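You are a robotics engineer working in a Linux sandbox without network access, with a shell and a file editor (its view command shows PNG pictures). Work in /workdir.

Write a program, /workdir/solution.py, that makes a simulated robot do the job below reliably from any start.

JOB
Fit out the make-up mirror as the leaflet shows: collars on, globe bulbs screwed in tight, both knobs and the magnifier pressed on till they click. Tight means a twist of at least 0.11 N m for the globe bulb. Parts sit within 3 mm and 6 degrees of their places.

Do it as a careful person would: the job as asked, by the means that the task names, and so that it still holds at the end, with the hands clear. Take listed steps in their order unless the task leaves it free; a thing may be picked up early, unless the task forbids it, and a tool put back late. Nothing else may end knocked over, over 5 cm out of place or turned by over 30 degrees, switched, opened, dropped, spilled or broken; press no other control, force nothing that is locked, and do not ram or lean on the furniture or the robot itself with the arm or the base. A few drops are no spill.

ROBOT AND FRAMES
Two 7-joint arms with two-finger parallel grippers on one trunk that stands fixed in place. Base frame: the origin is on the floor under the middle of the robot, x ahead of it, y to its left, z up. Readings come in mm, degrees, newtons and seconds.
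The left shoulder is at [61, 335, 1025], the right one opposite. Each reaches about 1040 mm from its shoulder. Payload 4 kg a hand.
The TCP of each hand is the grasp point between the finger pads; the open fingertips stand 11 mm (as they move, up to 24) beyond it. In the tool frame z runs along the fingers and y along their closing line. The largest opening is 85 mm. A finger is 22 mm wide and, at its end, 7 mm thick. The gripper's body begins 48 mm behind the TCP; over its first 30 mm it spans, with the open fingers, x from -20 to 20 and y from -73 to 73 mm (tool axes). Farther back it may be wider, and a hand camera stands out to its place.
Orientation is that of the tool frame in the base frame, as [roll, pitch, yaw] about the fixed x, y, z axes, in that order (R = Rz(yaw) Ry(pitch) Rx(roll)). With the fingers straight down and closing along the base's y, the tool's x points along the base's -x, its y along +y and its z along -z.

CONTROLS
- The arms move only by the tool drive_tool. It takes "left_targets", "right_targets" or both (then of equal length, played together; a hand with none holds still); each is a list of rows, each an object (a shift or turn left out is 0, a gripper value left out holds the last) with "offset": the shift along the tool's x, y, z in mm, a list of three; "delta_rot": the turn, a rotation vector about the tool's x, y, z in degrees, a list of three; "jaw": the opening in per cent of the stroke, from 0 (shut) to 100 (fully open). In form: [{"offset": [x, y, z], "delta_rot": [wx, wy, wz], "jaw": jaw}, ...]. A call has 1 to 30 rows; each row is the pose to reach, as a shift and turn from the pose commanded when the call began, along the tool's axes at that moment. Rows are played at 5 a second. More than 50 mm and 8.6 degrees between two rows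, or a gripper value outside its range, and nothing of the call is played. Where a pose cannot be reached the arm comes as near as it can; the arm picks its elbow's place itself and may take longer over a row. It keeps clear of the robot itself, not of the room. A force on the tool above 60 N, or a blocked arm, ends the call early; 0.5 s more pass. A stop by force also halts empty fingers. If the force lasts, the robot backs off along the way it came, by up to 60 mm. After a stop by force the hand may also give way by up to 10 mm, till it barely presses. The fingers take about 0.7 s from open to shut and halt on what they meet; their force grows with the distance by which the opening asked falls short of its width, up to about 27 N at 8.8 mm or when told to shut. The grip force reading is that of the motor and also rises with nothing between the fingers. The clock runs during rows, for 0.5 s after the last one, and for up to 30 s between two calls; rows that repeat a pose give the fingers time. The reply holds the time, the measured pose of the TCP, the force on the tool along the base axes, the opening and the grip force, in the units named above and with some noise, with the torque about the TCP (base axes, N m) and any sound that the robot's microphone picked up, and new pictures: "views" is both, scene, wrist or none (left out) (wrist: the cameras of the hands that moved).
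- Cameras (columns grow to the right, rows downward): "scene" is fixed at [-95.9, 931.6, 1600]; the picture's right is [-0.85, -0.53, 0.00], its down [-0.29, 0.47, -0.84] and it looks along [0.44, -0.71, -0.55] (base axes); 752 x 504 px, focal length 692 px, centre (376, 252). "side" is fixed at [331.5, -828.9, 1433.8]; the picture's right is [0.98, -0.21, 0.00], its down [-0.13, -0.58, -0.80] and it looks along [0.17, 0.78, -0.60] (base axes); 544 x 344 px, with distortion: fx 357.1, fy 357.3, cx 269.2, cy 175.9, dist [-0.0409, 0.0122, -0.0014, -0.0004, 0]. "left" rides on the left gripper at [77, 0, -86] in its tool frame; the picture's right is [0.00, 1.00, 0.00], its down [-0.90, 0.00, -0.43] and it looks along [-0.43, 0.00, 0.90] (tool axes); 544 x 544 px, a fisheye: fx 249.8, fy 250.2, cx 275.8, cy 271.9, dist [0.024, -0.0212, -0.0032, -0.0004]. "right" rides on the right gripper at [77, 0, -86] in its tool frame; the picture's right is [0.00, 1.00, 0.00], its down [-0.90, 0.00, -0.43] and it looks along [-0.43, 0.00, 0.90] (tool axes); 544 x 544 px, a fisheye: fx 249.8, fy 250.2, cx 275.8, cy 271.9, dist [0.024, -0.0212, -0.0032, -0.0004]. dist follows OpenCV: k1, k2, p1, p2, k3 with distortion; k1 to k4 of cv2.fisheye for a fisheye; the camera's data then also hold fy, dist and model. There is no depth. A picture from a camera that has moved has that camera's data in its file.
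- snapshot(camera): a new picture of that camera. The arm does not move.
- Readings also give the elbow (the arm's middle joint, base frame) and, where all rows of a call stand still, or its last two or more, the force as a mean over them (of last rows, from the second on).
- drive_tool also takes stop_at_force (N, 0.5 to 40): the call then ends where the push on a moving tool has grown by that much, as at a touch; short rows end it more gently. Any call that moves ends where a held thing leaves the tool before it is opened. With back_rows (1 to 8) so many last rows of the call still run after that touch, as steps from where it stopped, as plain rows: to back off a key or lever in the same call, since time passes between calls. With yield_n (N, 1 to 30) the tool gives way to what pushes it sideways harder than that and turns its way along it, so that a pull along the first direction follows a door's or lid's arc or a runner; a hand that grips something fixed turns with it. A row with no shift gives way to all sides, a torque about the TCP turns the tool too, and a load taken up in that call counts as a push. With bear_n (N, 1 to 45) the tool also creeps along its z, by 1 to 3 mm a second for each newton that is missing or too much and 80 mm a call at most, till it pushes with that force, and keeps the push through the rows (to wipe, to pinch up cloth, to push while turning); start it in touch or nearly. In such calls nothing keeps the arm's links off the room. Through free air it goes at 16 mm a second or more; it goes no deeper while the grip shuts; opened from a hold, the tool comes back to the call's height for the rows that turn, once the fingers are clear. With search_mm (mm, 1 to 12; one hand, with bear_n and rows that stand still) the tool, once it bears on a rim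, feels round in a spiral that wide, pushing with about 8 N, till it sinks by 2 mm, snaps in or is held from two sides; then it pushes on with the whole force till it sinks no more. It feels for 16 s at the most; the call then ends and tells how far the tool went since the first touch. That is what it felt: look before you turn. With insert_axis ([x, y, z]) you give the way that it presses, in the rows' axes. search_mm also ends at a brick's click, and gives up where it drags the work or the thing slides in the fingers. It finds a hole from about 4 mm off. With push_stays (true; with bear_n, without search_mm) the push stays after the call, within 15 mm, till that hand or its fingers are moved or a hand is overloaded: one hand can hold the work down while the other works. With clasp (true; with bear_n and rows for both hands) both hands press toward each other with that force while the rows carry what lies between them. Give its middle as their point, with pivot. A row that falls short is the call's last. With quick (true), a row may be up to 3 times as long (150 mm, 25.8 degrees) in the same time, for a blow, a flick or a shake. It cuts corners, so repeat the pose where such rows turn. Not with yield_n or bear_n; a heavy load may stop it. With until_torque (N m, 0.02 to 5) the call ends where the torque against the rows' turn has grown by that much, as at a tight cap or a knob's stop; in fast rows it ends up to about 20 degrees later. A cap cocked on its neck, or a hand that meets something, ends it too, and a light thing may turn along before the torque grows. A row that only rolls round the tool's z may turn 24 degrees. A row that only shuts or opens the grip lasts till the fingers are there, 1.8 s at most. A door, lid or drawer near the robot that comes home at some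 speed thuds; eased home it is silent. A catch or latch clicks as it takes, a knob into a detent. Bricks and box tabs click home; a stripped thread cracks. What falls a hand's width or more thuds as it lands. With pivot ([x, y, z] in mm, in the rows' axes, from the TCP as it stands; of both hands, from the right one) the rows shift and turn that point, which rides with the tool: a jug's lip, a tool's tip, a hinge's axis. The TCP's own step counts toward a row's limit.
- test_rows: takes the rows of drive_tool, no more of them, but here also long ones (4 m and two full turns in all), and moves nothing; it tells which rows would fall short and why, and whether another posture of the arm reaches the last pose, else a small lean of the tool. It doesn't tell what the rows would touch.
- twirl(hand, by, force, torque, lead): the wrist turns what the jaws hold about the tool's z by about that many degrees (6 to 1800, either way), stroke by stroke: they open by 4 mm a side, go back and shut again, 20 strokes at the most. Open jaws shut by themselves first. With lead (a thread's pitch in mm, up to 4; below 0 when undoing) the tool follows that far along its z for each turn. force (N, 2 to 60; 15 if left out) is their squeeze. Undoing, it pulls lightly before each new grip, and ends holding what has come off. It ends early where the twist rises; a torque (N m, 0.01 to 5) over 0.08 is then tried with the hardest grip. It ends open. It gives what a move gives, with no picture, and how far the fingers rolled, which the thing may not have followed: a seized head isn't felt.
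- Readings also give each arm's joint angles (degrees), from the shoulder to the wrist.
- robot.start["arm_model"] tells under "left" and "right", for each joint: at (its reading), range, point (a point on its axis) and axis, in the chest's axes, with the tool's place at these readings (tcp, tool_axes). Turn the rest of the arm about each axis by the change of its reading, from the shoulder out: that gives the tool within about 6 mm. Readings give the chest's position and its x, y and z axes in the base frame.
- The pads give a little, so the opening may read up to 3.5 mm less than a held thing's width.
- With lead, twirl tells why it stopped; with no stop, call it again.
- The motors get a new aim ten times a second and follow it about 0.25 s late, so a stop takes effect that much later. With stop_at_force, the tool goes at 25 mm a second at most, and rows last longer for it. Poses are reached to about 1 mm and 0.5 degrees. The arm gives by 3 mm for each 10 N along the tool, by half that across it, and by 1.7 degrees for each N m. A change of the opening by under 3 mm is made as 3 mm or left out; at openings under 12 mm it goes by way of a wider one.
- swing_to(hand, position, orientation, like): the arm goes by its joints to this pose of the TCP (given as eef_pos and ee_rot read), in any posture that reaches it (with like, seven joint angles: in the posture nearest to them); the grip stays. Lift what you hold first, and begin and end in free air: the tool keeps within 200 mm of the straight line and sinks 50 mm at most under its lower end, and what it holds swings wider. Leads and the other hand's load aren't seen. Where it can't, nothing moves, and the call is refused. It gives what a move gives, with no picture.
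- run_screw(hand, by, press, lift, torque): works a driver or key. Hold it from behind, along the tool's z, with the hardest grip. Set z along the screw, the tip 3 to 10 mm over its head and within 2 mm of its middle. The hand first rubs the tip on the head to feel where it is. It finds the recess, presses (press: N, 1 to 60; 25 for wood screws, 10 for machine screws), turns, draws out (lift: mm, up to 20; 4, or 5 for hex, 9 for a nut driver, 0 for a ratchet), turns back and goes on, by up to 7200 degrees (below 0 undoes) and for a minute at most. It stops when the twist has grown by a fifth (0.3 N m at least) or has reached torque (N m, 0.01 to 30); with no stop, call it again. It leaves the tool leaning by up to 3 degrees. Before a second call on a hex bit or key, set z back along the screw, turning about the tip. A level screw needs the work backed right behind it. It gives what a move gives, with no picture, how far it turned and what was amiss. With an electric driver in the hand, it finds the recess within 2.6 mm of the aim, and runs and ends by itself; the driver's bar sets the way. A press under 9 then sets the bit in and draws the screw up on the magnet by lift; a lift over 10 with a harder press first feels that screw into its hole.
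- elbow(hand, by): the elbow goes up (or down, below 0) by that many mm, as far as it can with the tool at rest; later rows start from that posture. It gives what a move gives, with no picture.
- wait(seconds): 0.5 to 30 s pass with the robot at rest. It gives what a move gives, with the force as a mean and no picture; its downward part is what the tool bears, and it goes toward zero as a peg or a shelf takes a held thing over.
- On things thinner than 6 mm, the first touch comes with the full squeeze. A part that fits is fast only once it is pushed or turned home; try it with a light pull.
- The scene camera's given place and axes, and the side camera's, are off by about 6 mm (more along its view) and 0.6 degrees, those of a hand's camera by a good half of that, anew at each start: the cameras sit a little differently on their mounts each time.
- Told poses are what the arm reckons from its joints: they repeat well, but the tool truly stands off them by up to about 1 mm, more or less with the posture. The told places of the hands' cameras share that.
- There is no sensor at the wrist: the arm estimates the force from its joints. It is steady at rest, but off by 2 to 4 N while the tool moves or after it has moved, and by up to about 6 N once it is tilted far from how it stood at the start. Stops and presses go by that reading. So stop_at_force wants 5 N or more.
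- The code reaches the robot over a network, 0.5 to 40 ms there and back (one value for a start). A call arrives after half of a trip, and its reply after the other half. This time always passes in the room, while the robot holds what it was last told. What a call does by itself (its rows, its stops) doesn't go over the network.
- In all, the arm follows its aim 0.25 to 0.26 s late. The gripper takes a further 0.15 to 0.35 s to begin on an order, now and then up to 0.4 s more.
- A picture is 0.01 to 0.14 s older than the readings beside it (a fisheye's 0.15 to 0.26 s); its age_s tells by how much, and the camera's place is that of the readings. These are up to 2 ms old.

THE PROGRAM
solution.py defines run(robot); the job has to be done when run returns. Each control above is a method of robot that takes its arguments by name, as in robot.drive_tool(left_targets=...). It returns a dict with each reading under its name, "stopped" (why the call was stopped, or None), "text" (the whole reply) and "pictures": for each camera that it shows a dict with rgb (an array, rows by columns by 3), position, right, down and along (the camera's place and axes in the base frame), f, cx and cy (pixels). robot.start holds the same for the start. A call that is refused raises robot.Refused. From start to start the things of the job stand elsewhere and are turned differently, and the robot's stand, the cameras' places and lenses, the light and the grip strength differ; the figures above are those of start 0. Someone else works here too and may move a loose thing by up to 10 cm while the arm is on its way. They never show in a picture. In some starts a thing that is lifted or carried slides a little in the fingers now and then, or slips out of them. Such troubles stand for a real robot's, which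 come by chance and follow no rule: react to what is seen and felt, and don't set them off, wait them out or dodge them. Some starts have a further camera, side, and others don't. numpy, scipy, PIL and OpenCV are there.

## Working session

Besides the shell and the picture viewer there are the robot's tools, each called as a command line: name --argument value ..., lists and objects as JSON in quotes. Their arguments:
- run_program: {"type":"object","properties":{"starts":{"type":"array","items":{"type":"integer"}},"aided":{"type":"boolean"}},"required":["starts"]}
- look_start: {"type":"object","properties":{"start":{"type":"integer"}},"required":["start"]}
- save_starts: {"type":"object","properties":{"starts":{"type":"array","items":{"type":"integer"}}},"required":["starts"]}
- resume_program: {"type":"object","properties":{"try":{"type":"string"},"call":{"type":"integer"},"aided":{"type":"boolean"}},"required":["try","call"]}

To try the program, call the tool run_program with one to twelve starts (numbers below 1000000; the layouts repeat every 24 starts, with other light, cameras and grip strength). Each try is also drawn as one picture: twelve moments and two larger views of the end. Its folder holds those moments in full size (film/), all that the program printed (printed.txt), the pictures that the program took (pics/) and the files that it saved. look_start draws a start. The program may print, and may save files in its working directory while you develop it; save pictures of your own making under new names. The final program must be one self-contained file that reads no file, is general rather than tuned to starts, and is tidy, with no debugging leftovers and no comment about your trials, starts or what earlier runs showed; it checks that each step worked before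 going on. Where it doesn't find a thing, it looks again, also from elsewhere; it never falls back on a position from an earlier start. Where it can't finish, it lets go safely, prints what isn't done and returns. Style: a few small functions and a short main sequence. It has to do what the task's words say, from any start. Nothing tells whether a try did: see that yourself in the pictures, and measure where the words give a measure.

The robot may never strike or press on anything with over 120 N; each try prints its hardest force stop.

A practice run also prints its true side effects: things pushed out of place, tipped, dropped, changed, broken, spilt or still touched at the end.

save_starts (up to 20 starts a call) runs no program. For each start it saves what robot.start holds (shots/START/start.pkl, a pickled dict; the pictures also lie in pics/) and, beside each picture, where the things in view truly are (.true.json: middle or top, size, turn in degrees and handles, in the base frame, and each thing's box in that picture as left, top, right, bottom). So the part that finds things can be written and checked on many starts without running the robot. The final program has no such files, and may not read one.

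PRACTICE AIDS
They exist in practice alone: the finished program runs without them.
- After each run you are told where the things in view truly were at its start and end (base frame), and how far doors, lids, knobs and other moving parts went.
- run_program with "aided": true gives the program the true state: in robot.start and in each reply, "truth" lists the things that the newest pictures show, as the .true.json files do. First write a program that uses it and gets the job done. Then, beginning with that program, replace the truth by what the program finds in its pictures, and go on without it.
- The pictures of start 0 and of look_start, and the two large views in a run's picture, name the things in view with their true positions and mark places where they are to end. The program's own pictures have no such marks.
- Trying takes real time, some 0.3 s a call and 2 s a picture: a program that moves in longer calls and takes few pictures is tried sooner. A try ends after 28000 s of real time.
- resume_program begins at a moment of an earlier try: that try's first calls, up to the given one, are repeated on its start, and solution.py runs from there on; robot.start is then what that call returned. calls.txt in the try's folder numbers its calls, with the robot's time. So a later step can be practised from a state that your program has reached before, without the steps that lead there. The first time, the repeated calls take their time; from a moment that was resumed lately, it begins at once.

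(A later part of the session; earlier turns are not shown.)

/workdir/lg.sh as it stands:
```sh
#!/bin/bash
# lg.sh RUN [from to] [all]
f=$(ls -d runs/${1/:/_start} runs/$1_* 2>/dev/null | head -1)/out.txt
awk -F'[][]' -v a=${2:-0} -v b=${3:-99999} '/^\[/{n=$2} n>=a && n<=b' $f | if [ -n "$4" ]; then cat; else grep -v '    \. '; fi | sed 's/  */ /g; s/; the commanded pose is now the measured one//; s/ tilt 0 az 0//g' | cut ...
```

run_program --starts '[216,217,218,219,221,223,224,225,226,230,236,237]' --aided false

```text
start 216: the program ran to its end; ended at 1705 s after 1058 calls; force stops 0; side effects: none; picture: runs/024_start216/film.png
truly, at the start (base frame, mm): make-up mirror middle [625.0, 20.0, 827.0], turned -90.0 degrees; brass collar middle [515.0, 235.0, 811.0], turned -90.0 degrees; brass collar middle [515.0, 300.0, 811.0], turned -90.0 degrees; brass collar middle [580.0, 235.0, 811.0], turned -90.0 degrees; brass collar middle [580.0, 300.0, 811.0], turned -90.0 degrees; brass collar middle [638.0, 250.0, 811.0], turned -137.0 degrees; brass collar middle [651.0, 314.0, 811.0], turned 26.0 degrees; globe bulb middle [523.0, -219.0, 841.0], turned -90.0 degrees; globe bulb middle [585.0, -219.0, 841.0], turned -90.0 degrees; globe bulb middle [647.0, -219.0, 841.0], turned -90.0 degrees; globe bulb middle [606.0, -435.0, 817.0], turned 28.0 degrees; globe bulb middle [585.0, -281.0, 841.0], turned -90.0 degrees; globe bulb middle [510.0, -442.0, 817.0], turned 137.0 degrees; dimmer knob middle [526.0, 414.0, 814.0], turned -123.0 degrees; dimmer knob middle [655.0, 370.0, 814.0], turned -90.0 degrees; spot magnifier middle [582.0, 370.0, 815.0], turned -90.0 degrees
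truly, at the end (base frame, mm): make-up mirror middle [624.0, 18.0, 827.0], turned -90.0 degrees; brass collar middle [569.0, 136.0, 839.0], turned -99.0 degrees; brass collar middle [569.0, -100.0, 839.0], turned -130.0 degrees; brass collar middle [645.0, 137.0, 839.0], turned -98.0 degrees; brass collar middle [644.0, -100.0, 839.0], turned -130.0 degrees; brass collar middle [719.0, 136.0, 839.0], turned -147.0 degrees; brass collar middle [719.0, -100.0, 839.0], turned -4.0 degrees; globe bulb middle [570.0, 136.0, 867.0], turned 123.0 degrees; globe bulb middle [645.0, 136.0, 867.0], turned 132.0 degrees; globe bulb middle [720.0, 136.0, 867.0], turned 122.0 degrees; globe bulb middle [644.0, -100.0, 867.0], turned -82.0 degrees; globe bulb middle [719.0, -100.0, 867.0], turned 102.0 degrees; globe bulb middle [569.0, -100.0, 867.0], turned -61.0 degrees; dimmer knob middle [525.0, 80.0, 842.0], turned 135.0 degrees; dimmer knob middle [524.0, -44.0, 842.0], turned 180.0 degrees; spot magnifier middle [526.0, 18.0, 843.0], turned -120.0 degrees

start 217: the program ran to its end; ended at 1872 s after 1167 calls; force stops 0; side effects: none; picture: runs/024_start217/film.png
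truly, at the start (base frame, mm): make-up mirror middle [725.0, -80.0, 827.0], turned -90.0 degrees; brass collar middle [615.0, 135.0, 811.0], turned -90.0 degrees; brass collar middle [615.0, 200.0, 811.0], turned -90.0 degrees; brass collar middle [680.0, 135.0, 811.0], turned -90.0 degrees; brass collar middle [673.0, 190.0, 811.0], turned 92.0 degrees; brass collar middle [759.0, 112.0, 811.0], turned -35.0 degrees; brass collar middle [745.0, 200.0, 811.0], turned -90.0 degrees; globe bulb middle [667.0, -259.0, 822.0], turned 127.0 degrees; globe bulb middle [685.0, -319.0, 841.0], turned -90.0 degrees; globe bulb middle [747.0, -319.0, 841.0], turned -90.0 degrees; globe bulb middle [707.0, -490.0, 817.0], turned -149.0 degrees; globe bulb middle [685.0, -381.0, 841.0], turned -90.0 degrees; globe bulb middle [653.0, -447.0, 822.0], turned 10.0 degrees; dimmer knob middle [768.0, 324.0, 811.0], turned -8.0 degrees; dimmer knob middle [755.0, 270.0, 814.0], turned -90.0 degrees; spot magnifier middle [682.0, 270.0, 815.0], turned -90.0 degrees
truly, at the end (base frame, mm): make-up mirror middle [725.0, -81.0, 827.0], turned -90.0 degrees; brass collar middle [670.0, 36.0, 839.0], turned -100.0 degrees; brass collar middle [670.0, -199.0, 839.0], turned -119.0 degrees; brass collar middle [744.0, 37.0, 839.0], turned -80.0 degrees; brass collar middle [744.0, -199.0, 839.0], turned 63.0 degrees; brass collar middle [819.0, 37.0, 839.0], turned -35.0 degrees; brass collar middle [819.0, -199.0, 839.0], turned -119.0 degrees; globe bulb middle [670.0, -199.0, 867.0], turned -53.0 degrees; globe bulb middle [745.0, 37.0, 867.0], turned 122.0 degrees; globe bulb middle [820.0, 37.0, 867.0], turned 112.0 degrees; globe bulb middle [745.0, -199.0, 867.0], turned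 105.0 degrees; globe bulb middle [670.0, 37.0, 867.0], turned 124.0 degrees; globe bulb middle [820.0, -199.0, 867.0], turned -3.0 degrees; dimmer knob middle [625.0, -19.0, 842.0], turned 3.0 degrees; dimmer knob middle [625.0, -143.0, 842.0], turned -170.0 degrees; spot magnifier middle [627.0, -81.0, 843.0], turned -114.0 degrees

start 218: the program ran to its end; ended at 1688 s after 1054 calls; force stops 0; side effects: none; picture: runs/024_start218/film.png
truly, at the start (base frame, mm): make-up mirror middle [673.0, -74.0, 827.0], turned -90.0 degrees; brass collar middle [562.0, 141.0, 811.0], turned -90.0 degrees; brass collar middle [562.0, 206.0, 811.0], turned -90.0 degrees; brass collar middle [627.0, 141.0, 811.0], turned -90.0 degrees; brass collar middle [627.0, 206.0, 811.0], turned -90.0 degrees; brass collar middle [692.0, 141.0, 811.0], turned -90.0 degrees; brass collar middle [692.0, 206.0, 811.0], turned -90.0 degrees; globe bulb middle [571.0, -313.0, 841.0], turned -90.0 degrees; globe bulb middle [633.0, -313.0, 841.0], turned -90.0 degrees; globe bulb middle [695.0, -313.0, 841.0], turned -90.0 degrees; globe bulb middle [530.0, -423.0, 820.0], turned 166.0 degrees; globe bulb middle [654.0, -452.0, 822.0], turned 23.0 degrees; globe bulb middle [695.0, -375.0, 841.0], turned -90.0 degrees; dimmer knob middle [626.0, 326.0, 812.0], turned -81.0 degrees; dimmer knob middle [708.0, 290.0, 814.0], turned 43.0 degrees; spot magnifier middle [629.0, 276.0, 815.0], turned -90.0 degrees
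truly, at the end (base frame, mm): make-up mirror middle [673.0, -73.0, 827.0], turned -90.0 degrees; brass collar middle [617.0, 45.0, 839.0], turned -101.0 degrees; brass collar middle [618.0, -191.0, 839.0], turned -119.0 degrees; brass collar middle [692.0, 44.0, 839.0], turned -90.0 degrees; brass collar middle [692.0, -192.0, 839.0], turned -117.0 degrees; brass collar middle [768.0, 45.0, 839.0], turned -92.0 degrees; brass collar middle [769.0, -191.0, 839.0], turned -119.0 degrees; globe bulb middle [617.0, 44.0, 867.0], turned 122.0 degrees; globe bulb middle [692.0, 45.0, 867.0], turned 123.0 degrees; globe bulb middle [767.0, 45.0, 867.0], turned 165.0 degrees; globe bulb middle [618.0, -192.0, 867.0], turned 8.0 degrees; globe bulb middle [693.0, -191.0, 867.0], turned -2.0 degrees; globe bulb middle [768.0, -191.0, 867.0], turned 103.0 degrees; dimmer knob middle [572.0, -12.0, 842.0], turned -141.0 degrees; dimmer knob middle [573.0, -136.0, 842.0], turned -38.0 degrees; spot magnifier middle [575.0, -74.0, 843.0], turned -90.0 degrees

start 219: the program ran to its end; ended at 1754 s after 1103 calls; force stops 0; side effects: none; picture: runs/024_start219/film.png
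truly, at the start (base frame, mm): make-up mirror middle [725.0, -80.0, 827.0], turned -90.0 degrees; brass collar middle [615.0, 135.0, 811.0], turned -90.0 degrees; brass collar middle [615.0, 200.0, 811.0], turned -90.0 degrees; brass collar middle [680.0, 135.0, 811.0], turned -90.0 degrees; brass collar middle [680.0, 200.0, 811.0], turned -90.0 degrees; brass collar middle [782.0, 119.0, 811.0], turned -16.0 degrees; brass collar middle [745.0, 200.0, 811.0], turned -90.0 degrees; globe bulb middle [623.0, -319.0, 841.0], turned -90.0 degrees; globe bulb middle [685.0, -319.0, 841.0], turned -90.0 degrees; globe bulb middle [764.0, -271.0, 821.0], turned 31.0 degrees; globe bulb middle [607.0, -526.0, 817.0], turned -120.0 degrees; globe bulb middle [685.0, -381.0, 841.0], turned -90.0 degrees; globe bulb middle [754.0, -466.0, 822.0], turned -66.0 degrees; dimmer knob middle [564.0, 216.0, 812.0], turned -109.0 degrees; dimmer knob middle [754.0, 253.0, 814.0], turned 0.0 degrees; spot magnifier middle [654.0, 293.0, 815.0], turned 74.0 degrees
truly, at the end (base frame, mm): make-up mirror middle [726.0, -81.0, 827.0], turned -90.0 degrees; brass collar middle [672.0, 38.0, 839.0], turned -101.0 degrees; brass collar middle [671.0, -198.0, 839.0], turned -120.0 degrees; brass collar middle [747.0, 37.0, 839.0], turned -90.0 degrees; brass collar middle [745.0, -200.0, 839.0], turned -119.0 degrees; brass collar middle [822.0, 36.0, 839.0], turned -16.0 degrees; brass collar middle [821.0, -199.0, 839.0], turned -120.0 degrees; globe bulb middle [747.0, 37.0, 867.0], turned 124.0 degrees; globe bulb middle [822.0, 37.0, 867.0], turned 32.0 degrees; globe bulb middle [821.0, -199.0, 867.0], turned 68.0 degrees; globe bulb middle [671.0, -198.0, 867.0], turned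 -11.0 degrees; globe bulb middle [672.0, 38.0, 867.0], turned 122.0 degrees; globe bulb middle [746.0, -199.0, 867.0], turned 68.0 degrees; dimmer knob middle [626.0, -142.0, 842.0], turned 180.0 degrees; dimmer knob middle [627.0, -18.0, 842.0], turned -71.0 degrees; spot magnifier middle [628.0, -80.0, 843.0], turned 34.0 degrees

start 221: the program ran to its end; ended at 1757 s after 1106 calls; force stops 0; side effects: none; picture: runs/024_start221/film.png
truly, at the start (base frame, mm): make-up mirror middle [675.0, -30.0, 827.0], turned -90.0 degrees; brass collar middle [565.0, 185.0, 811.0], turned -90.0 degrees; brass collar middle [565.0, 250.0, 811.0], turned -90.0 degrees; brass collar middle [622.0, 195.0, 811.0], turned -169.0 degrees; brass collar middle [630.0, 250.0, 811.0], turned -90.0 degrees; brass collar middle [730.0, 225.0, 811.0], turned -176.0 degrees; brass collar middle [633.0, 369.0, 811.0], turned 126.0 degrees; globe bulb middle [573.0, -269.0, 841.0], turned -90.0 degrees; globe bulb middle [635.0, -269.0, 841.0], turned -90.0 degrees; globe bulb middle [708.0, -222.0, 827.0], turned 22.0 degrees; globe bulb middle [721.0, -408.0, 822.0], turned 148.0 degrees; globe bulb middle [579.0, -468.0, 817.0], turned -20.0 degrees; globe bulb middle [697.0, -331.0, 841.0], turned -90.0 degrees; dimmer knob middle [539.0, 298.0, 814.0], turned 135.0 degrees; dimmer knob middle [740.0, 270.0, 814.0], turned -9.0 degrees; spot magnifier middle [720.0, 341.0, 815.0], turned -167.0 degrees
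truly, at the end (base frame, mm): make-up mirror middle [677.0, -32.0, 827.0], turned -90.0 degrees; brass collar middle [622.0, 85.0, 839.0], turned -91.0 degrees; brass collar middle [696.0, -151.0, 839.0], turned -118.0 degrees; brass collar middle [697.0, 85.0, 839.0], turned -139.0 degrees; brass collar middle [771.0, -151.0, 839.0], turned -109.0 degrees; brass collar middle [772.0, 85.0, 839.0], turned 174.0 degrees; brass collar middle [621.0, -151.0, 839.0], turned 86.0 degrees; globe bulb middle [697.0, 85.0, 867.0], turned 114.0 degrees; globe bulb middle [772.0, 85.0, 867.0], turned 115.0 degrees; globe bulb middle [621.0, -150.0, 867.0], turned 35.0 degrees; globe bulb middle [771.0, -151.0, 867.0], turned 3.0 degrees; globe bulb middle [696.0, -151.0, 867.0], turned -158.0 degrees; globe bulb middle [622.0, 86.0, 867.0], turned 134.0 degrees; dimmer knob middle [576.0, -94.0, 842.0], turned 56.0 degrees; dimmer knob middle [577.0, 30.0, 842.0], turned -39.0 degrees; spot magnifier middle [579.0, -32.0, 843.0], turned 152.0 degrees

start 223: the program ran to its end; ended at 1782 s after 1077 calls; force stops 0; side effects: none; picture: runs/024_start223/film.png
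truly, at the start (base frame, mm): make-up mirror middle [725.0, 20.0, 827.0], turned -90.0 degrees; brass collar middle [615.0, 235.0, 811.0], turned -90.0 degrees; brass collar middle [615.0, 300.0, 811.0], turned -90.0 degrees; brass collar middle [687.0, 217.0, 811.0], turned 171.0 degrees; brass collar middle [680.0, 300.0, 811.0], turned -90.0 degrees; brass collar middle [745.0, 235.0, 811.0], turned -90.0 degrees; brass collar middle [745.0, 300.0, 811.0], turned -90.0 degrees; globe bulb middle [620.0, -168.0, 826.0], turned 86.0 degrees; globe bulb middle [685.0, -219.0, 841.0], turned -90.0 degrees; globe bulb middle [747.0, -219.0, 841.0], turned -90.0 degrees; globe bulb middle [623.0, -281.0, 841.0], turned -90.0 degrees; globe bulb middle [715.0, -358.0, 822.0], turned -31.0 degrees; globe bulb middle [607.0, -356.0, 822.0], turned 138.0 degrees; dimmer knob middle [608.0, 420.0, 812.0], turned -16.0 degrees; dimmer knob middle [783.0, 398.0, 814.0], turned -53.0 degrees; spot magnifier middle [682.0, 370.0, 815.0], turned -90.0 degrees
truly, at the end (base frame, mm): make-up mirror middle [724.0, 21.0, 827.0], turned -90.0 degrees; brass collar middle [668.0, 138.0, 839.0], turned -99.0 degrees; brass collar middle [670.0, -98.0, 839.0], turned -130.0 degrees; brass collar middle [744.0, 139.0, 839.0], turned 162.0 degrees; brass collar middle [745.0, -97.0, 839.0], turned -120.0 degrees; brass collar middle [818.0, 139.0, 839.0], turned -89.0 degrees; brass collar middle [819.0, -97.0, 839.0], turned -120.0 degrees; globe bulb middle [670.0, -98.0, 867.0], turned 3.0 degrees; globe bulb middle [744.0, 139.0, 867.0], turned 113.0 degrees; globe bulb middle [819.0, 139.0, 867.0], turned 124.0 degrees; globe bulb middle [669.0, 138.0, 867.0], turned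 123.0 degrees; globe bulb middle [745.0, -97.0, 867.0], turned -67.0 degrees; globe bulb middle [820.0, -97.0, 867.0], turned 25.0 degrees; dimmer knob middle [625.0, -42.0, 842.0], turned -107.0 degrees; dimmer knob middle [624.0, 82.0, 842.0], turned -102.0 degrees; spot magnifier middle [626.0, 20.0, 843.0], turned -119.0 degrees

start 224: the program ran to its end; ended at 1794 s after 1143 calls; force stops 0; side effects: none; picture: runs/024_start224/film.png
truly, at the start (base frame, mm): make-up mirror middle [625.0, -30.0, 827.0], turned -90.0 degrees; brass collar middle [554.0, 194.0, 811.0], turned 179.0 degrees; brass collar middle [515.0, 250.0, 811.0], turned -90.0 degrees; brass collar middle [614.0, 181.0, 811.0], turned 156.0 degrees; brass collar middle [580.0, 250.0, 811.0], turned -90.0 degrees; brass collar middle [671.0, 198.0, 811.0], turned 5.0 degrees; brass collar middle [657.0, 303.0, 811.0], turned 30.0 degrees; globe bulb middle [500.0, -202.0, 821.0], turned 94.0 degrees; globe bulb middle [585.0, -269.0, 841.0], turned -90.0 degrees; globe bulb middle [647.0, -269.0, 841.0], turned -90.0 degrees; globe bulb middle [495.0, -388.0, 825.0], turned -58.0 degrees; globe bulb middle [564.0, -391.0, 822.0], turned -135.0 degrees; globe bulb middle [715.0, -316.0, 822.0], turned 25.0 degrees; dimmer knob middle [507.0, 305.0, 814.0], turned -9.0 degrees; dimmer knob middle [691.0, 360.0, 814.0], turned 54.0 degrees; spot magnifier middle [573.0, 332.0, 815.0], turned 155.0 degrees
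truly, at the end (base frame, mm): make-up mirror middle [624.0, -29.0, 827.0], turned -90.0 degrees; brass collar middle [568.0, 89.0, 839.0], turned 166.0 degrees; brass collar middle [644.0, -146.0, 839.0], turned -123.0 degrees; brass collar middle [643.0, 89.0, 839.0], turned 156.0 degrees; brass collar middle [720.0, -146.0, 839.0], turned -119.0 degrees; brass collar middle [718.0, 90.0, 839.0], turned -5.0 degrees; brass collar middle [569.0, -147.0, 839.0], turned 0.0 degrees; globe bulb middle [569.0, -147.0, 867.0], turned -49.0 degrees; globe bulb middle [643.0, 89.0, 867.0], turned 120.0 degrees; globe bulb middle [718.0, 90.0, 867.0], turned 113.0 degrees; globe bulb middle [644.0, -147.0, 867.0], turned 1.0 degrees; globe bulb middle [719.0, -146.0, 867.0], turned 28.0 degrees; globe bulb middle [568.0, 89.0, 867.0], turned -37.0 degrees; dimmer knob middle [524.0, -91.0, 842.0], turned -59.0 degrees; dimmer knob middle [524.0, 33.0, 842.0], turned -36.0 degrees; spot magnifier middle [526.0, -29.0, 843.0], turned 115.0 degrees

start 225: the program ran to its end; ended at 1769 s after 1092 calls; force stops 0; side effects: none; picture: runs/024_start225/film.png
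truly, at the start (base frame, mm): make-up mirror middle [625.0, 70.0, 827.0], turned -90.0 degrees; brass collar middle [515.0, 285.0, 811.0], turned -90.0 degrees; brass collar middle [512.0, 364.0, 811.0], turned 165.0 degrees; brass collar middle [579.0, 307.0, 811.0], turned 148.0 degrees; brass collar middle [652.0, 472.0, 810.0], turned 42.0 degrees; brass collar middle [682.0, 270.0, 811.0], turned -54.0 degrees; brass collar middle [654.0, 357.0, 811.0], turned 167.0 degrees; globe bulb middle [487.0, -124.0, 821.0], turned -175.0 degrees; globe bulb middle [585.0, -169.0, 841.0], turned -90.0 degrees; globe bulb middle [654.0, -120.0, 826.0], turned 90.0 degrees; globe bulb middle [577.0, -303.0, 822.0], turned -75.0 degrees; globe bulb middle [585.0, -231.0, 841.0], turned -90.0 degrees; globe bulb middle [706.0, -297.0, 822.0], turned -39.0 degrees; dimmer knob middle [477.0, 419.0, 814.0], turned -114.0 degrees; dimmer knob middle [655.0, 420.0, 814.0], turned -90.0 degrees; spot magnifier middle [582.0, 420.0, 815.0], turned -90.0 degrees
truly, at the end (base frame, mm): make-up mirror middle [627.0, 69.0, 827.0], turned -90.0 degrees; brass collar middle [571.0, 186.0, 839.0], turned -99.0 degrees; brass collar middle [646.0, -49.0, 839.0], turned 135.0 degrees; brass collar middle [646.0, 187.0, 839.0], turned 137.0 degrees; brass collar middle [571.0, -49.0, 839.0], turned -7.0 degrees; brass collar middle [722.0, 186.0, 839.0], turned -54.0 degrees; brass collar middle [721.0, -50.0, 839.0], turned 136.0 degrees; globe bulb middle [572.0, 187.0, 867.0], turned 56.0 degrees; globe bulb middle [722.0, 186.0, 867.0], turned 133.0 degrees; globe bulb middle [571.0, -49.0, 867.0], turned 27.0 degrees; globe bulb middle [646.0, -49.0, 867.0], turned -41.0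 degrees; globe bulb middle [647.0, 187.0, 867.0], turned 123.0 degrees; globe bulb middle [721.0, -50.0, 867.0], turned -98.0 degrees; dimmer knob middle [527.0, 7.0, 842.0], turned 156.0 degrees; dimmer knob middle [527.0, 131.0, 842.0], turned -161.0 degrees; spot magnifier middle [529.0, 69.0, 843.0], turned -130.0 degrees

start 226: the program ran to its end; ended at 1845 s after 1192 calls; force stops 0; side effects: none; picture: runs/024_start226/film.png
truly, at the start (base frame, mm): make-up mirror middle [675.0, -80.0, 827.0], turned -90.0 degrees; brass collar middle [565.0, 135.0, 811.0], turned -90.0 degrees; brass collar middle [565.0, 200.0, 811.0], turned -90.0 degrees; brass collar middle [630.0, 135.0, 811.0], turned -90.0 degrees; brass collar middle [630.0, 200.0, 811.0], turned -90.0 degrees; brass collar middle [695.0, 135.0, 811.0], turned -90.0 degrees; brass collar middle [695.0, 200.0, 811.0], turned -90.0 degrees; globe bulb middle [573.0, -319.0, 841.0], turned -90.0 degrees; globe bulb middle [638.0, -271.0, 826.0], turned 96.0 degrees; globe bulb middle [703.0, -271.0, 826.0], turned 122.0 degrees; globe bulb middle [622.0, -426.0, 826.0], turned -82.0 degrees; globe bulb middle [560.0, -458.0, 822.0], turned 29.0 degrees; globe bulb middle [684.0, -494.0, 817.0], turned -120.0 degrees; dimmer knob middle [532.0, 324.0, 812.0], turned -39.0 degrees; dimmer knob middle [727.0, 311.0, 814.0], turned -54.0 degrees; spot magnifier middle [632.0, 270.0, 815.0], turned -90.0 degrees
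truly, at the end (base frame, mm): make-up mirror middle [676.0, -82.0, 827.0], turned -90.0 degrees; brass collar middle [621.0, 36.0, 839.0], turned -101.0 degrees; brass collar middle [620.0, -199.0, 839.0], turned -113.0 degrees; brass collar middle [696.0, 36.0, 839.0], turned -101.0 degrees; brass collar middle [695.0, -200.0, 839.0], turned -119.0 degrees; brass collar middle [771.0, 35.0, 839.0], turned -91.0 degrees; brass collar middle [770.0, -201.0, 839.0], turned -119.0 degrees; globe bulb middle [771.0, 36.0, 867.0], turned 123.0 degrees; globe bulb middle [620.0, -200.0, 867.0], turned 59.0 degrees; globe bulb middle [695.0, -200.0, 867.0], turned 8.0 degrees; globe bulb middle [696.0, 36.0, 867.0], turned 35.0 degrees; globe bulb middle [621.0, 36.0, 867.0], turned -37.0 degrees; globe bulb middle [770.0, -200.0, 867.0], turned 84.0 degrees; dimmer knob middle [576.0, -144.0, 842.0], turned -98.0 degrees; dimmer knob middle [576.0, -20.0, 842.0], turned -115.0 degrees; spot magnifier middle [578.0, -82.0, 843.0], turned -120.0 degrees

start 230: the program ran to its end; ended at 1871 s after 1188 calls; force stops 0; side effects: none; picture: runs/024_start230/film.png
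truly, at the start (base frame, mm): make-up mirror middle [725.0, -80.0, 827.0], turned -90.0 degrees; brass collar middle [615.0, 135.0, 811.0], turned -90.0 degrees; brass collar middle [615.0, 200.0, 811.0], turned -90.0 degrees; brass collar middle [682.0, 111.0, 811.0], turned 149.0 degrees; brass collar middle [781.0, 262.0, 811.0], turned -3.0 degrees; brass collar middle [772.0, 109.0, 811.0], turned -47.0 degrees; brass collar middle [745.0, 200.0, 811.0], turned -90.0 degrees; globe bulb middle [623.0, -319.0, 841.0], turned -90.0 degrees; globe bulb middle [685.0, -319.0, 841.0], turned -90.0 degrees; globe bulb middle [737.0, -270.0, 827.0], turned 152.0 degrees; globe bulb middle [680.0, -496.0, 828.0], turned -102.0 degrees; globe bulb middle [685.0, -381.0, 841.0], turned -90.0 degrees; globe bulb middle [606.0, -446.0, 822.0], turned -69.0 degrees; dimmer knob middle [623.0, 326.0, 811.0], turned -139.0 degrees; dimmer knob middle [750.0, 321.0, 812.0], turned -134.0 degrees; spot magnifier middle [714.0, 260.0, 815.0], turned 6.0 degrees
truly, at the end (base frame, mm): make-up mirror middle [728.0, -83.0, 827.0], turned -90.0 degrees; brass collar middle [673.0, 35.0, 839.0], turned -101.0 degrees; brass collar middle [747.0, -202.0, 839.0], turned -120.0 degrees; brass collar middle [748.0, 34.0, 839.0], turned 146.0 degrees; brass collar middle [672.0, -201.0, 839.0], turned -44.0 degrees; brass collar middle [823.0, 34.0, 839.0], turned -7.0 degrees; brass collar middle [822.0, -202.0, 839.0], turned -118.0 degrees; globe bulb middle [748.0, 35.0, 867.0], turned 123.0 degrees; globe bulb middle [823.0, 35.0, 867.0], turned 124.0 degrees; globe bulb middle [822.0, -201.0, 867.0], turned 33.0 degrees; globe bulb middle [672.0, -201.0, 867.0], turned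 45.0 degrees; globe bulb middle [673.0, 35.0, 867.0], turned 123.0 degrees; globe bulb middle [747.0, -201.0, 867.0], turned 84.0 degrees; dimmer knob middle [627.0, -145.0, 842.0], turned 159.0 degrees; dimmer knob middle [628.0, -21.0, 842.0], turned 137.0 degrees; spot magnifier middle [630.0, -83.0, 843.0], turned -24.0 degrees

start 236: the program ran to its end; ended at 1885 s after 1148 calls; force stops 0; side effects: none; picture: runs/024_start236/film.png
truly, at the start (base frame, mm): make-up mirror middle [725.0, -30.0, 827.0], turned -90.0 degrees; brass collar middle [615.0, 185.0, 811.0], turned -90.0 degrees; brass collar middle [615.0, 250.0, 811.0], turned -90.0 degrees; brass collar middle [680.0, 185.0, 811.0], turned -90.0 degrees; brass collar middle [680.0, 250.0, 811.0], turned -90.0 degrees; brass collar middle [745.0, 185.0, 811.0], turned -90.0 degrees; brass collar middle [775.0, 263.0, 811.0], turned -171.0 degrees; globe bulb middle [623.0, -269.0, 841.0], turned -90.0 degrees; globe bulb middle [676.0, -220.0, 826.0], turned 103.0 degrees; globe bulb middle [747.0, -269.0, 841.0], turned -90.0 degrees; globe bulb middle [600.0, -379.0, 826.0], turned -47.0 degrees; globe bulb middle [707.0, -450.0, 817.0], turned -164.0 degrees; globe bulb middle [756.0, -390.0, 822.0], turned -177.0 degrees; dimmer knob middle [752.0, 374.0, 812.0], turned -97.0 degrees; dimmer knob middle [719.0, 326.0, 814.0], turned -10.0 degrees; spot magnifier middle [659.0, 370.0, 814.0], turned -6.0 degrees
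truly, at the end (base frame, mm): make-up mirror middle [727.0, -33.0, 827.0], turned -90.0 degrees; brass collar middle [672.0, 84.0, 839.0], turned -91.0 degrees; brass collar middle [671.0, -151.0, 839.0], turned -119.0 degrees; brass collar middle [747.0, 84.0, 839.0], turned -97.0 degrees; brass collar middle [746.0, -151.0, 839.0], turned -119.0 degrees; brass collar middle [822.0, 84.0, 839.0], turned -100.0 degrees; brass collar middle [821.0, -151.0, 839.0], turned 168.0 degrees; globe bulb middle [747.0, 85.0, 867.0], turned 113.0 degrees; globe bulb middle [746.0, -151.0, 867.0], turned 56.0 degrees; globe bulb middle [822.0, 85.0, 867.0], turned 114.0 degrees; globe bulb middle [672.0, 85.0, 867.0], turned 8.0 degrees; globe bulb middle [821.0, -151.0, 867.0], turned 159.0 degrees; globe bulb middle [671.0, -151.0, 867.0], turned 40.0 degrees; dimmer knob middle [627.0, 29.0, 842.0], turned 172.0 degrees; dimmer knob middle [626.0, -95.0, 842.0], turned -67.0 degrees; spot magnifier middle [629.0, -33.0, 843.0], turned -37.0 degrees

start 237: the program ran to its end; ended at 1970 s after 1194 calls; force stops 0; side effects: none; picture: runs/024_start237/film.png
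truly, at the start (base frame, mm): make-up mirror middle [725.0, -80.0, 827.0], turned -90.0 degrees; brass collar middle [615.0, 135.0, 811.0], turned -90.0 degrees; brass collar middle [615.0, 200.0, 811.0], turned -90.0 degrees; brass collar middle [680.0, 135.0, 811.0], turned -90.0 degrees; brass collar middle [680.0, 200.0, 811.0], turned -90.0 degrees; brass collar middle [780.0, 131.0, 811.0], turned 15.0 degrees; brass collar middle [745.0, 200.0, 811.0], turned -90.0 degrees; globe bulb middle [623.0, -319.0, 841.0], turned -90.0 degrees; globe bulb middle [677.0, -261.0, 822.0], turned 125.0 degrees; globe bulb middle [755.0, -269.0, 827.0], turned 139.0 degrees; globe bulb middle [608.0, -452.0, 822.0], turned -81.0 degrees; globe bulb middle [735.0, -471.0, 822.0], turned -122.0 degrees; globe bulb middle [747.0, -381.0, 841.0], turned -90.0 degrees; dimmer knob middle [572.0, 322.0, 812.0], turned 127.0 degrees; dimmer knob middle [755.0, 270.0, 814.0], turned -90.0 degrees; spot magnifier middle [687.0, 297.0, 815.0], turned 161.0 degrees
truly, at the end (base frame, mm): make-up mirror middle [724.0, -79.0, 827.0], turned -90.0 degrees; brass collar middle [669.0, 40.0, 839.0], turned -101.0 degrees; brass collar middle [668.0, -197.0, 839.0], turned -118.0 degrees; brass collar middle [744.0, 39.0, 839.0], turned -91.0 degrees; brass collar middle [743.0, -196.0, 839.0], turned -120.0 degrees; brass collar middle [820.0, 39.0, 839.0], turned 15.0 degrees; brass collar middle [818.0, -197.0, 839.0], turned -120.0 degrees; globe bulb middle [819.0, 39.0, 867.0], turned 123.0 degrees; globe bulb middle [744.0, -197.0, 867.0], turned 7.0 degrees; globe bulb middle [819.0, -197.0, 867.0], turned 155.0 degrees; globe bulb middle [669.0, 39.0, 867.0], turned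 101.0 degrees; globe bulb middle [669.0, -197.0, 867.0], turned 47.0 degrees; globe bulb middle [744.0, 39.0, 867.0], turned 122.0 degrees; dimmer knob middle [624.0, -17.0, 842.0], turned 45.0 degrees; dimmer knob middle [624.0, -141.0, 842.0], turned -159.0 degrees; spot magnifier middle [626.0, -79.0, 843.0], turned 120.0 degrees
```

```bash
cd /workdir; for s in 216 217 218 219 221 223 224 225 226 230 236 237; do echo "== $s: clicks $(grep -ciE 'heard.*(snap|click)' runs/024_start$s/out.txt) thud $(grep -ciE 'heard.*(thud)' runs/024_start$s/out.txt) crack $(grep -ciE 'crack' runs/024_start$s/out.txt)"; W=170 ./lg.sh 024:$s | grep -E 'TROUBLE|> set_down|> press|Traceback|real |REFUSED'; done; cat runs/024_start216/printed.txt | head; cat z3.py
```

```text
== 216: clicks 3 thud 0 crack 0
[1058] real 1029 cpu 82
== 217: clicks 3 thud 0 crack 0
[62] TROUBLE the magnifier is no longer where it was
[1049] > set_down (<bulb [ 677.9 -257.2 825.4] tilt 76 az 6 s 0.56>, right, <grip tilt 90 w 62 c 0.0>, R(lean 19 to 51 yaw -82), R(lean 20 to -5 yaw -47)) ([ 669.4 -568. 
[1167] real 1182 cpu 108
== 218: clicks 3 thud 0 crack 0
[1054] real 1034 cpu 81
== 219: clicks 3 thud 0 crack 0
[747] > set_down (<bulb [ 752.8 -266.3 824.2] tilt 78 az 159 s 0.56>, right, <grip tilt 78 w 62 c 0.0>, R(lean 18 to 67 yaw 65), R(lean 15 to -43 yaw -48)) ([ 674.3 -566.
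[1103] real 1026 cpu 96
== 221: clicks 3 thud 0 crack 0
[987] > set_down (<bulb [ 710.9 -211.2 825. ] tilt 102 az 74 s 0.56>, right, <grip tilt 105 w 40 c 5.4>, R(lean 14 to -0 yaw 77), R(lean 30 to -20 yaw 0)) ([ 627.2 -508.3
[1106] real 1073 cpu 90
== 223: clicks 3 thud 0 crack 0
[957] > set_down (<bulb [ 629.2 -161.4 824.8] tilt 102 az 35 s 0.54>, right, <grip tilt 90 w 13 c 1.0>, R(lean 27 to -79 yaw 37), R(lean 14 to 24 yaw 44)) ([ 650. -490.4 
[1077] real 1106 cpu 90
== 224: clicks 3 thud 0 crack 0
[295] TROUBLE the collar is no longer where it was
[1022] > set_down (<bulb [ 511.9 -203.4 823.6] tilt 76 az -8 s 0.56>, right, <grip tilt -78 w 62 c 0.0>, R(lean 21 to -95 yaw 77), R(lean 39 to -93 yaw 81)) ([ 574.2 -501
[1143] real 1120 cpu 100
== 225: clicks 3 thud 0 crack 0
[966] > set_down (<bulb [ 662. -112.9 824.9] tilt 103 az 38 s 0.57>, right, <grip tilt 90 w 13 c 1.0>, R(lean 15 to -108 yaw 39), R(lean 16 to -38 yaw -1)) ([ 540.9 -407.
[1092] real 1063 cpu 92
== 226: clicks 3 thud 0 crack 0
[868] > set_down (<bulb [ 706.2 -259.5 823.8] tilt 101 az 71 s 0.53>, right, <grip tilt 100 w 40 c 4.9>, R(lean 1 to -58 yaw 71), R(lean 25 to -24 yaw -0)) ([ 630. -558.3
[1000] > set_down (<bulb [ 645.5 -262.3 824.1] tilt 102 az 44 s 0.56>, right, <grip tilt 120 w 40 c 10.6>, R(lean 29 to -4 yaw 53), R(lean 47 to -24 yaw 3)) ([ 621.5 -554
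[1192] real 1148 cpu 110
== 230: clicks 3 thud 0 crack 0
[343] TROUBLE the collar is not in the fingers
[820] > set_down (<bulb [ 738.8 -258.2 824.9] tilt 101 az 88 s 0.56>, right, <grip tilt 90 w 40 c 4.0>, R(lean 21 to -34 yaw 89), R(lean 20 to -5 yaw 43)) ([ 731.6 -560. 
[1068] > set_down (<bulb [ 685.7 -503.9 819.7] tilt 131 az -56 s 0.58>, right, <grip tilt 120 w 40 c 7.1>, R(lean 17 to 71 yaw -65), R(lean 43 to 39 yaw 46)) ([ 679. -566
[1188] real 1144 cpu 113
== 236: clicks 3 thud 0 crack 0
[81] > press magnifier(-98, 0)
[886] > set_down (<bulb [ 685.1 -212.3 825.1] tilt 98 az 42 s 0.56>, right, <grip tilt 90 w 62 c 3.0>, R(lean 8 to -126 yaw -48), R(lean 20 to -5 yaw -47)) ([ 678.5 -522.
[1027] > set_down (<bulb [ 767.2 -394.5 825.2] tilt 75 az -22 s 0.55>, right, <grip tilt 85 w 40 c 4.7>, R(lean 24 to 45 yaw -18), R(lean 26 to -29 yaw 41)) ([ 680.8 -506
[1148] real 1159 cpu 99
== 237: clicks 3 thud 0 crack 0
[759] > set_down (<bulb [ 750.6 -258. 825. ] tilt 101 az 110 s 0.52>, right, <grip tilt 80 w 40 c 3.2>, R(lean 21 to -70 yaw 110), R(lean 15 to -35 yaw 42)) ([ 681.6 -557
[792] > set_down (<bulb [ 707.3 -603.7 819.3] tilt 79 az 10 s 0.50>, right, <grip tilt 80 w 40 c 3.2>, R(lean 20 to -78 yaw 6), R(lean 15 to -35 yaw 42)) ([ 681.6 -557.6 
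[931] > set_down (<bulb [ 688. -259.5 825.6] tilt 76 az 6 s 0.55>, right, <grip tilt 90 w 62 c 0.0>, R(lean 14 to 23 yaw -84), R(lean 20 to -5 yaw -47)) ([ 671.7 -567.4 8
[1068] > set_down (<bulb [ 747. -472.3 824.7] tilt 74 az -8 s 0.46>, right, <grip tilt 85 w 40 c 3.6>, R(lean 11 to -20 yaw -8), R(lean 17 to -18 yaw 43)) ([ 680.8 -558.4
[1194] real 1217 cpu 123
import re,sys,glob,numpy as np
for f in sorted(glob.glob(f'runs/{sys.argv[1]}_*/out.txt')):
    L=open(f).read().split('\n'); print(f); cur=None
    for i,l in enumerate(L):
        if '> tighten' in l:
            if cur: print('  ',len(cur),' '.join(cur))
            cur=[]
        if 'until_torque' in l:
            cur.append(re.search(r'Mz (\S+)',l)[1][:5].replace('0.','.')+('!' if '!!' in l else ''))
    if cur: print('  ',len(cur),' '.join(cur))
```

View /workdir/runs/024_start237/film.png

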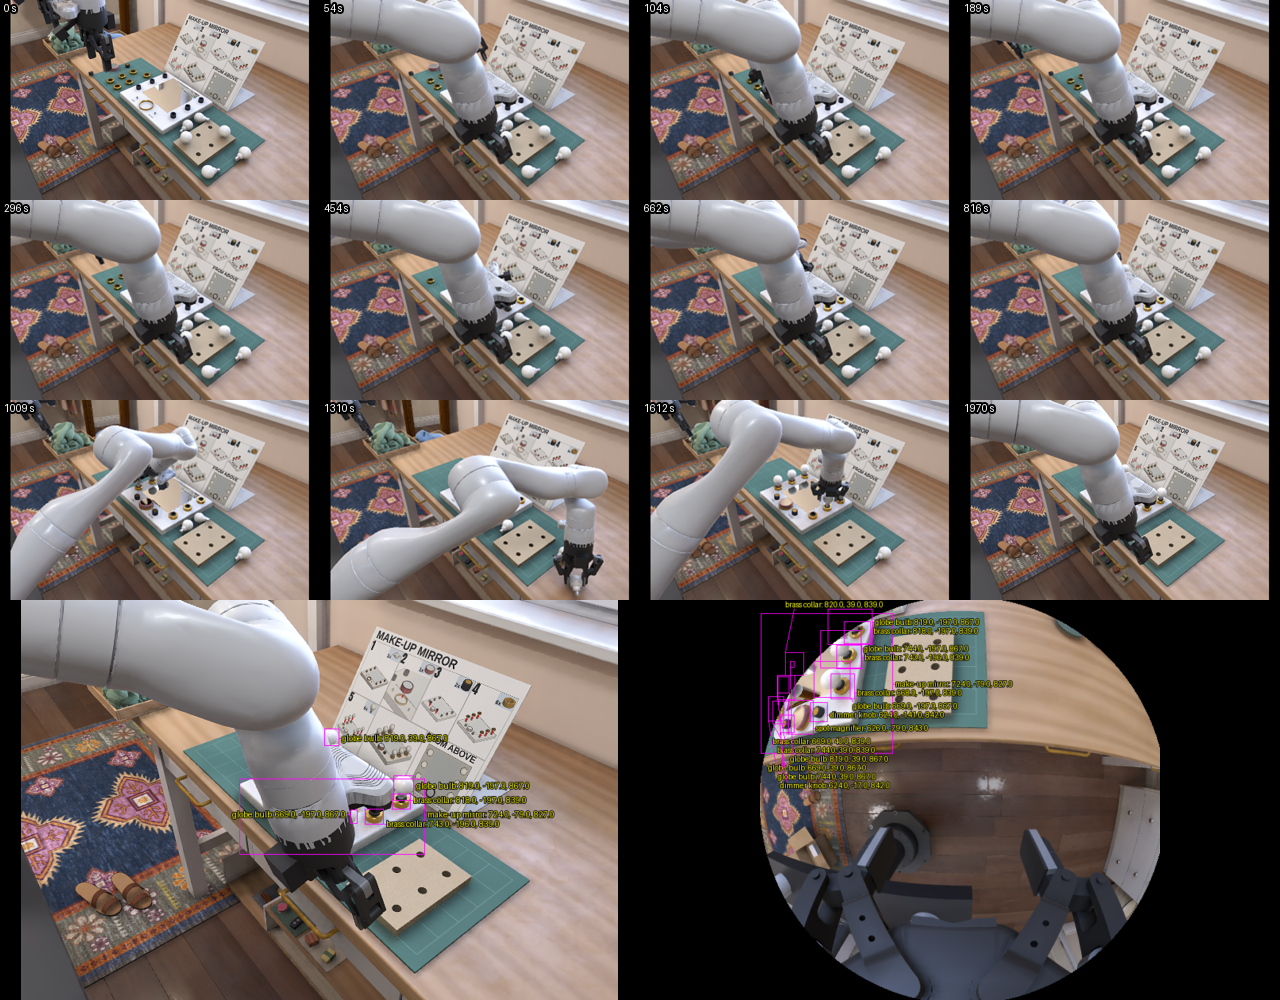

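```bash
cd /workdir; python z3.py 024 | awk '{ if (NF>4) print $1, $(NF-3), $(NF-2), $(NF-1), $NF; else print }' | paste - - - - - - - | cut -c1-260; W=400 ./lg.sh 024:216 1020 1058 all | tail -42
```

```text
runs/024_start216/out.txt	13 -.06 -.03 -.43! -.3!	13 -.05 -.23 -.41! -.26!	13 -.13 -.21 -.35! -.24!	13 -.06 -.02 .0! -.08!	13 .01 .0 .06! -.14!	13 .03 .0 -.15! -.25!
runs/024_start217/out.txt	14 .33 .06! -.45! -.2!	13 .17 .18 -.12! .0!	13 -.01 .15 -.14! -.2!	14 -.19 -.26! .03! -.18!	13 -.18 .01 .01! .07!	13 .04 .13 -.13! .03!
runs/024_start218/out.txt	13 -.13 -.03 -.13! .02!	13 .08 .12 -.24! .03!	13 .06 .2 .03! -.12!	14 .07! -.16! -.08! -.16!	13 -.11 .05 -.13! -.32!	13 -.01 -.01 -.26! -.14!
runs/024_start219/out.txt	13 .07 .19 -.14! -.03!	13 .16 .29 -.2! .0!	14 -.05 -.17! -.2! -.12!	14 .05 -.15! -.1! -.01!	14 .13 -.25! -.04! -.16!	13 .11 .16 -.09! -.06!
runs/024_start221/out.txt	13 .12 .16 -.04! .09!	13 .15 .1 .17! .02!	13 .01 .05 -.02! .07!	14 .22 -.07! .13! .25!	13 .16 .24 -.14! .02!	13 .12 .31 .18! -.16!
runs/024_start223/out.txt	14 -.02 .06 -.01! .04!	14 .01 -.2! -.08! .0!	13 .0 .14 -.22! .14!	14 -.01 .14 -.41! -.49!	13 -.06 .0 -.28! -.24!	13 .02 .09 -.07! -.08!
runs/024_start224/out.txt	13 .18 .27 .12! .11!	13 .11 .3 .04! .08!	13 .12 .37 .14! .2!	13 .12 .15 .04! -.09!	13 -.01 .03 .03! -.3!	13 .04 -.02 .05! -.2!
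runs/024_start225/out.txt	13 .1 -.01 -.06! -.16!	13 .07 .1 -.06! -.26!	13 .06 .01 -.07! -.09!	13 .22 .21 .04! .04!	13 .05 .08 -.02! .03!	14 .17 -.02! -.08! -.09!
runs/024_start226/out.txt	14 -.08 -.09! -.24! -.16!	13 .08 .0 -.18! -.29!	14 .17 -.17! -.06! -.21!	14 -.32 -.52! -.46! -.32!	13 -.23 -.15 -.25! -.34!	13 -.17 .01 -.2! -.22!
runs/024_start230/out.txt	15 -.35 -.25! -.21! -.24!	13 -.13 -.12 -.45! -.14!	13 -.2 .13 -.45! -.2!	13 .16 .0 -.21! -.32!	13 .01 .14 -.18! -.33!	13 -.2 .13 -.22! -.46!
runs/024_start236/out.txt	15 .47 .29! .3! .19!	13 .23 .47 .23! .1!	14 .31 .19! .18! .22!	14 -.29 -.36! -.57! -.44!	14 -.06 -.31! -.26! -.31!	13 -.06 -.15 -.37! -.33!
runs/024_start237/out.txt	15 .63 .19! -.08! -.3!	14 .35 .08! -.06! -.01!	14 .17 .09! -.12! .02!	14 -.05 -.38! -.53! -.58!	13 .0 -.08 -.17! -.31!	14 .07 -.4! -.26! -.26!
[1020] . drive r 1 t 1636.5 [568.4, -99.3, 895.3] w 51.7 F [-2.3 1.3 2.6] Mz -0.08 q [ 54 46 52 81 -36 66 -19]
[1021] . drive r 12 t 1639.4 [568.7, -101.5, 895.4] w 51.7 F [-1.7 2.5 2.3] Mz -0.02 q [ 39 40 30 81 -25 61 55]
[1022] . drive r 2 t 1640.4 [569.0, -101.2, 893.9] w 51.7 F [-1.7 2.1 2.1] Mz 0.03 q [ 39 41 29 81 -25 62 56]
[1023] . drive r 1 t 1642.0 [569.0, -101.2, 894.1] w 39.5 F [-1.7 2.2 2.1] Mz 0.04 q [ 39 41 29 81 -25 62 56]
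[1024] . drive r 14 {'until_torque': 0.45} t 1646.0 [567.9, -99.2, 893.5] w 39.5 F [0.4 1.4 0. ] Mz 0.03 q [ 54 46 52 82 -36 65 -18]
[1025] . drive r 1 t 1647.9 [568.2, -99.4, 895.1] w 52.4 F [-0.6 2.7 2.2] Mz 0.12 q [ 54 46 52 82 -36 65 -19]
[1026] . drive r 12 t 1650.8 [569.1, -101.1, 894.5] w 52.4 F [-1.3 2.2 1.6] Mz -0.07 q [ 39 40 28 81 -24 60 55]
[1027] . drive r 1 t 1652.5 [568.7, -101.2, 894.6] w 38.4 F [-1.9 2.1 3.7] Mz -0.07 q [ 38 40 28 81 -24 61 55]
[1028] . drive r 14 {'until_torque': 0.45} t 1655.8 [568.1, -99.2, 894.1] w 38.4 F [-0.2 3.6 2.9] Mz -0.02 q [ 54 46 51 81 -35 65 -19]
[1029] . drive r 1 t 1657.1 [568.0, -100.1, 894.3] w 52.1 F [-1. 2.2 2.7] Mz 0.03 q [ 54 46 51 81 -35 65 -19]
[1030] . drive r 12 t 1660.0 [569.1, -101.1, 893.4] w 52.1 F [-1.7 1.3 1.2] Mz 0.06 q [ 39 40 29 82 -25 60 55]
[1031] . drive r 2 t 1660.9 [569.2, -101.1, 893.1] w 52.1 F [-1.5 1.1 1.4] Mz 0.01 q [ 38 40 28 81 -25 61 56]
[1032] . drive r 1 t 1662.6 [568.8, -101.1, 893.5] w 39.5 F [-1.8 1.3 1.7] Mz 0.0 q [ 38 40 28 81 -25 61 56]
[1033] . drive r 14 {'until_torque': 0.45} t 1666.6 [568.2, -99.3, 893.1] w 39.5 F [0.5 2.1 0.2] Mz 0.03 q [ 54 46 52 82 -36 65 -19]
[1034] . drive r 1 t 1668.5 [568.2, -99.2, 893.7] w 52.8 F [-0.4 2.1 2.2] Mz 0.02 q [ 54 46 52 82 -36 65 -19]
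[1035] . drive r 12 t 1671.4 [568.9, -101.0, 893.3] w 52.8 F [-1.4 1.5 1.7] Mz 0.0 q [ 39 40 29 82 -25 60 55]
[1036] . drive r 2 t 1672.3 [569.0, -101.4, 893.1] w 52.8 F [-1.1 1.4 1.6] Mz -0.08 q [ 39 40 29 81 -25 61 55]
[1037] . drive r 1 t 1673.9 [568.8, -101.3, 893.3] w 39.5 F [-1.2 1.5 1.8] Mz -0.12 q [ 39 40 29 81 -25 61 55]
[1038] . drive r 14 {'until_torque': 0.45} t 1677.7 [568.0, -99.5, 892.7] w 39.5 F [-1.1 2.9 1.8] Mz 0.0 q [ 54 46 52 82 -36 65 -18]
[1039] . drive r 1 t 1678.8 [568.1, -99.8, 892.5] w 52.4 F [-1.5 1.4 1.8] Mz -0.09 q [ 54 46 52 82 -36 65 -18]
[1040] . drive r 12 t 1681.7 [569.6, -101.7, 893.1] w 52.8 F [-0.9 0.6 1.4] Mz -0.16 q [ 39 40 29 81 -25 60 55]
[1041] . drive r 2 t 1682.6 [568.8, -100.7, 892.1] w 52.4 F [-0.7 0.6 2.5] Mz -0.05 q [ 39 41 29 81 -25 61 56]
[1042] . drive r 1 t 1684.3 [568.6, -100.9, 892.8] w 38.4 F [1.9 0.9 3.5] Mz -0.02 q [ 39 40 29 81 -25 61 56]
[1043] . drive r 14 {'until_torque': 0.45} t 1685.8 [568.5, -100.4, 892.5] w 39.1 F [-0.4 2.3 2.6] Mz -0.15 q [ 42 41 34 83 -27 60 36] !! stopped in row 6 (right hand): the torque grew by the amount asked
[1044] . drive r 1 t 1687.3 [568.5, -100.4, 892.5] w 52.1 F [-1.7 2. 2.1] Mz -0.05 q [ 42 41 34 83 -27 60 36]
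[1045] . drive r 3 t 1688.4 [568.9, -101.1, 892.3] w 52.1 F [-3. 2.4 -0.6] Mz -0.16 q [ 38 40 27 81 -24 60 55]
[1046] . drive r 2 t 1689.4 [569.1, -101.2, 892.7] w 52.1 F [-2.9 2.5 -0.6] Mz -0.2 q [ 38 40 27 81 -24 60 54]
[1047] . drive r 1 t 1690.5 [568.7, -101.0, 893.0] w 39.5 F [-3.5 2.5 0.2] Mz -0.2 q [ 38 40 27 81 -24 60 54]
[1048] . drive r 14 {'until_torque': 0.45} t 1691.4 [568.5, -101.0, 892.9] w 39.5 F [-2.6 2.3 0.7] Mz -0.25 q [ 38 40 28 82 -24 60 51] !! stopped in row 3 (right hand): the torque grew by the amount asked
[1049] . drive r 1 t 1692.5 [568.4, -100.9, 892.8] w 51.7 F [-2.5 2.4 0.5] Mz -0.12 q [ 38 40 27 82 -24 60 52]
[1050] . drive r 3 t 1693.6 [568.9, -101.0, 938.4] w 51.7 F [-1.5 3.3 1.7] Mz -0.22 q [ 38 37 28 78 -22 66 50]
[1050] > inspect right bulb(-55, -118)
[1051] . drive r 1 t 1694.9 [568.9, -101.0, 938.3] w 85.1 F [-1.5 3.2 1.8] Mz -0.24 q [ 38 37 28 78 -22 66 50]
[1052] . drive r 2 t 1695.9 [569.1, -100.9, 971.7] w 85.1 F [-2.7 1.4 2.3] Mz -0.04 q [ 38 35 28 74 -21 71 48]
[1053] . drive r 5 t 1697.4 [591.4, -12.4, 971.3] w 85.1 F [-1.9 0.9 2.2] Mz -0.19 q [ 50 38 36 74 -27 61 18]
[1054] . drive r 2 t 1698.4 [593.1, -13.6, 971.9] w 85.1 F [-1.5 1.3 2.7] Mz -0.07 q [ 50 38 36 74 -27 61 19]
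[1055] . drive r 1 t 1699.1 [593.1, -13.7, 972.1] w 85.1 F [-1.5 1.3 2.7] Mz -0.08 q [ 50 38 36 74 -27 61 19]
[1056] register [101] [624.5 17.9 0.1] moved [ 0.6 -0.2 -0.1] n 8 
[1057] . drive r 3 t 1700.4 [550.1, -39.2, 1000.1] w 85.1 F [-1.4 2.7 3. ] Mz -0.18 q [ 53 30 37 82 -23 60 19]
[1058] . swing r 0 {'hand': 'right', 'position': [450, -430, 1030], 'orientation': [180, -15, 0]} t 1705.4 [449.8, -429.9, 1030.6] w 85.1 F [-1.6 2.5 3.7] Mz -0.05 q [-44 6 -28 106 -2 54 17]
[1058] real 1029 cpu 82
```

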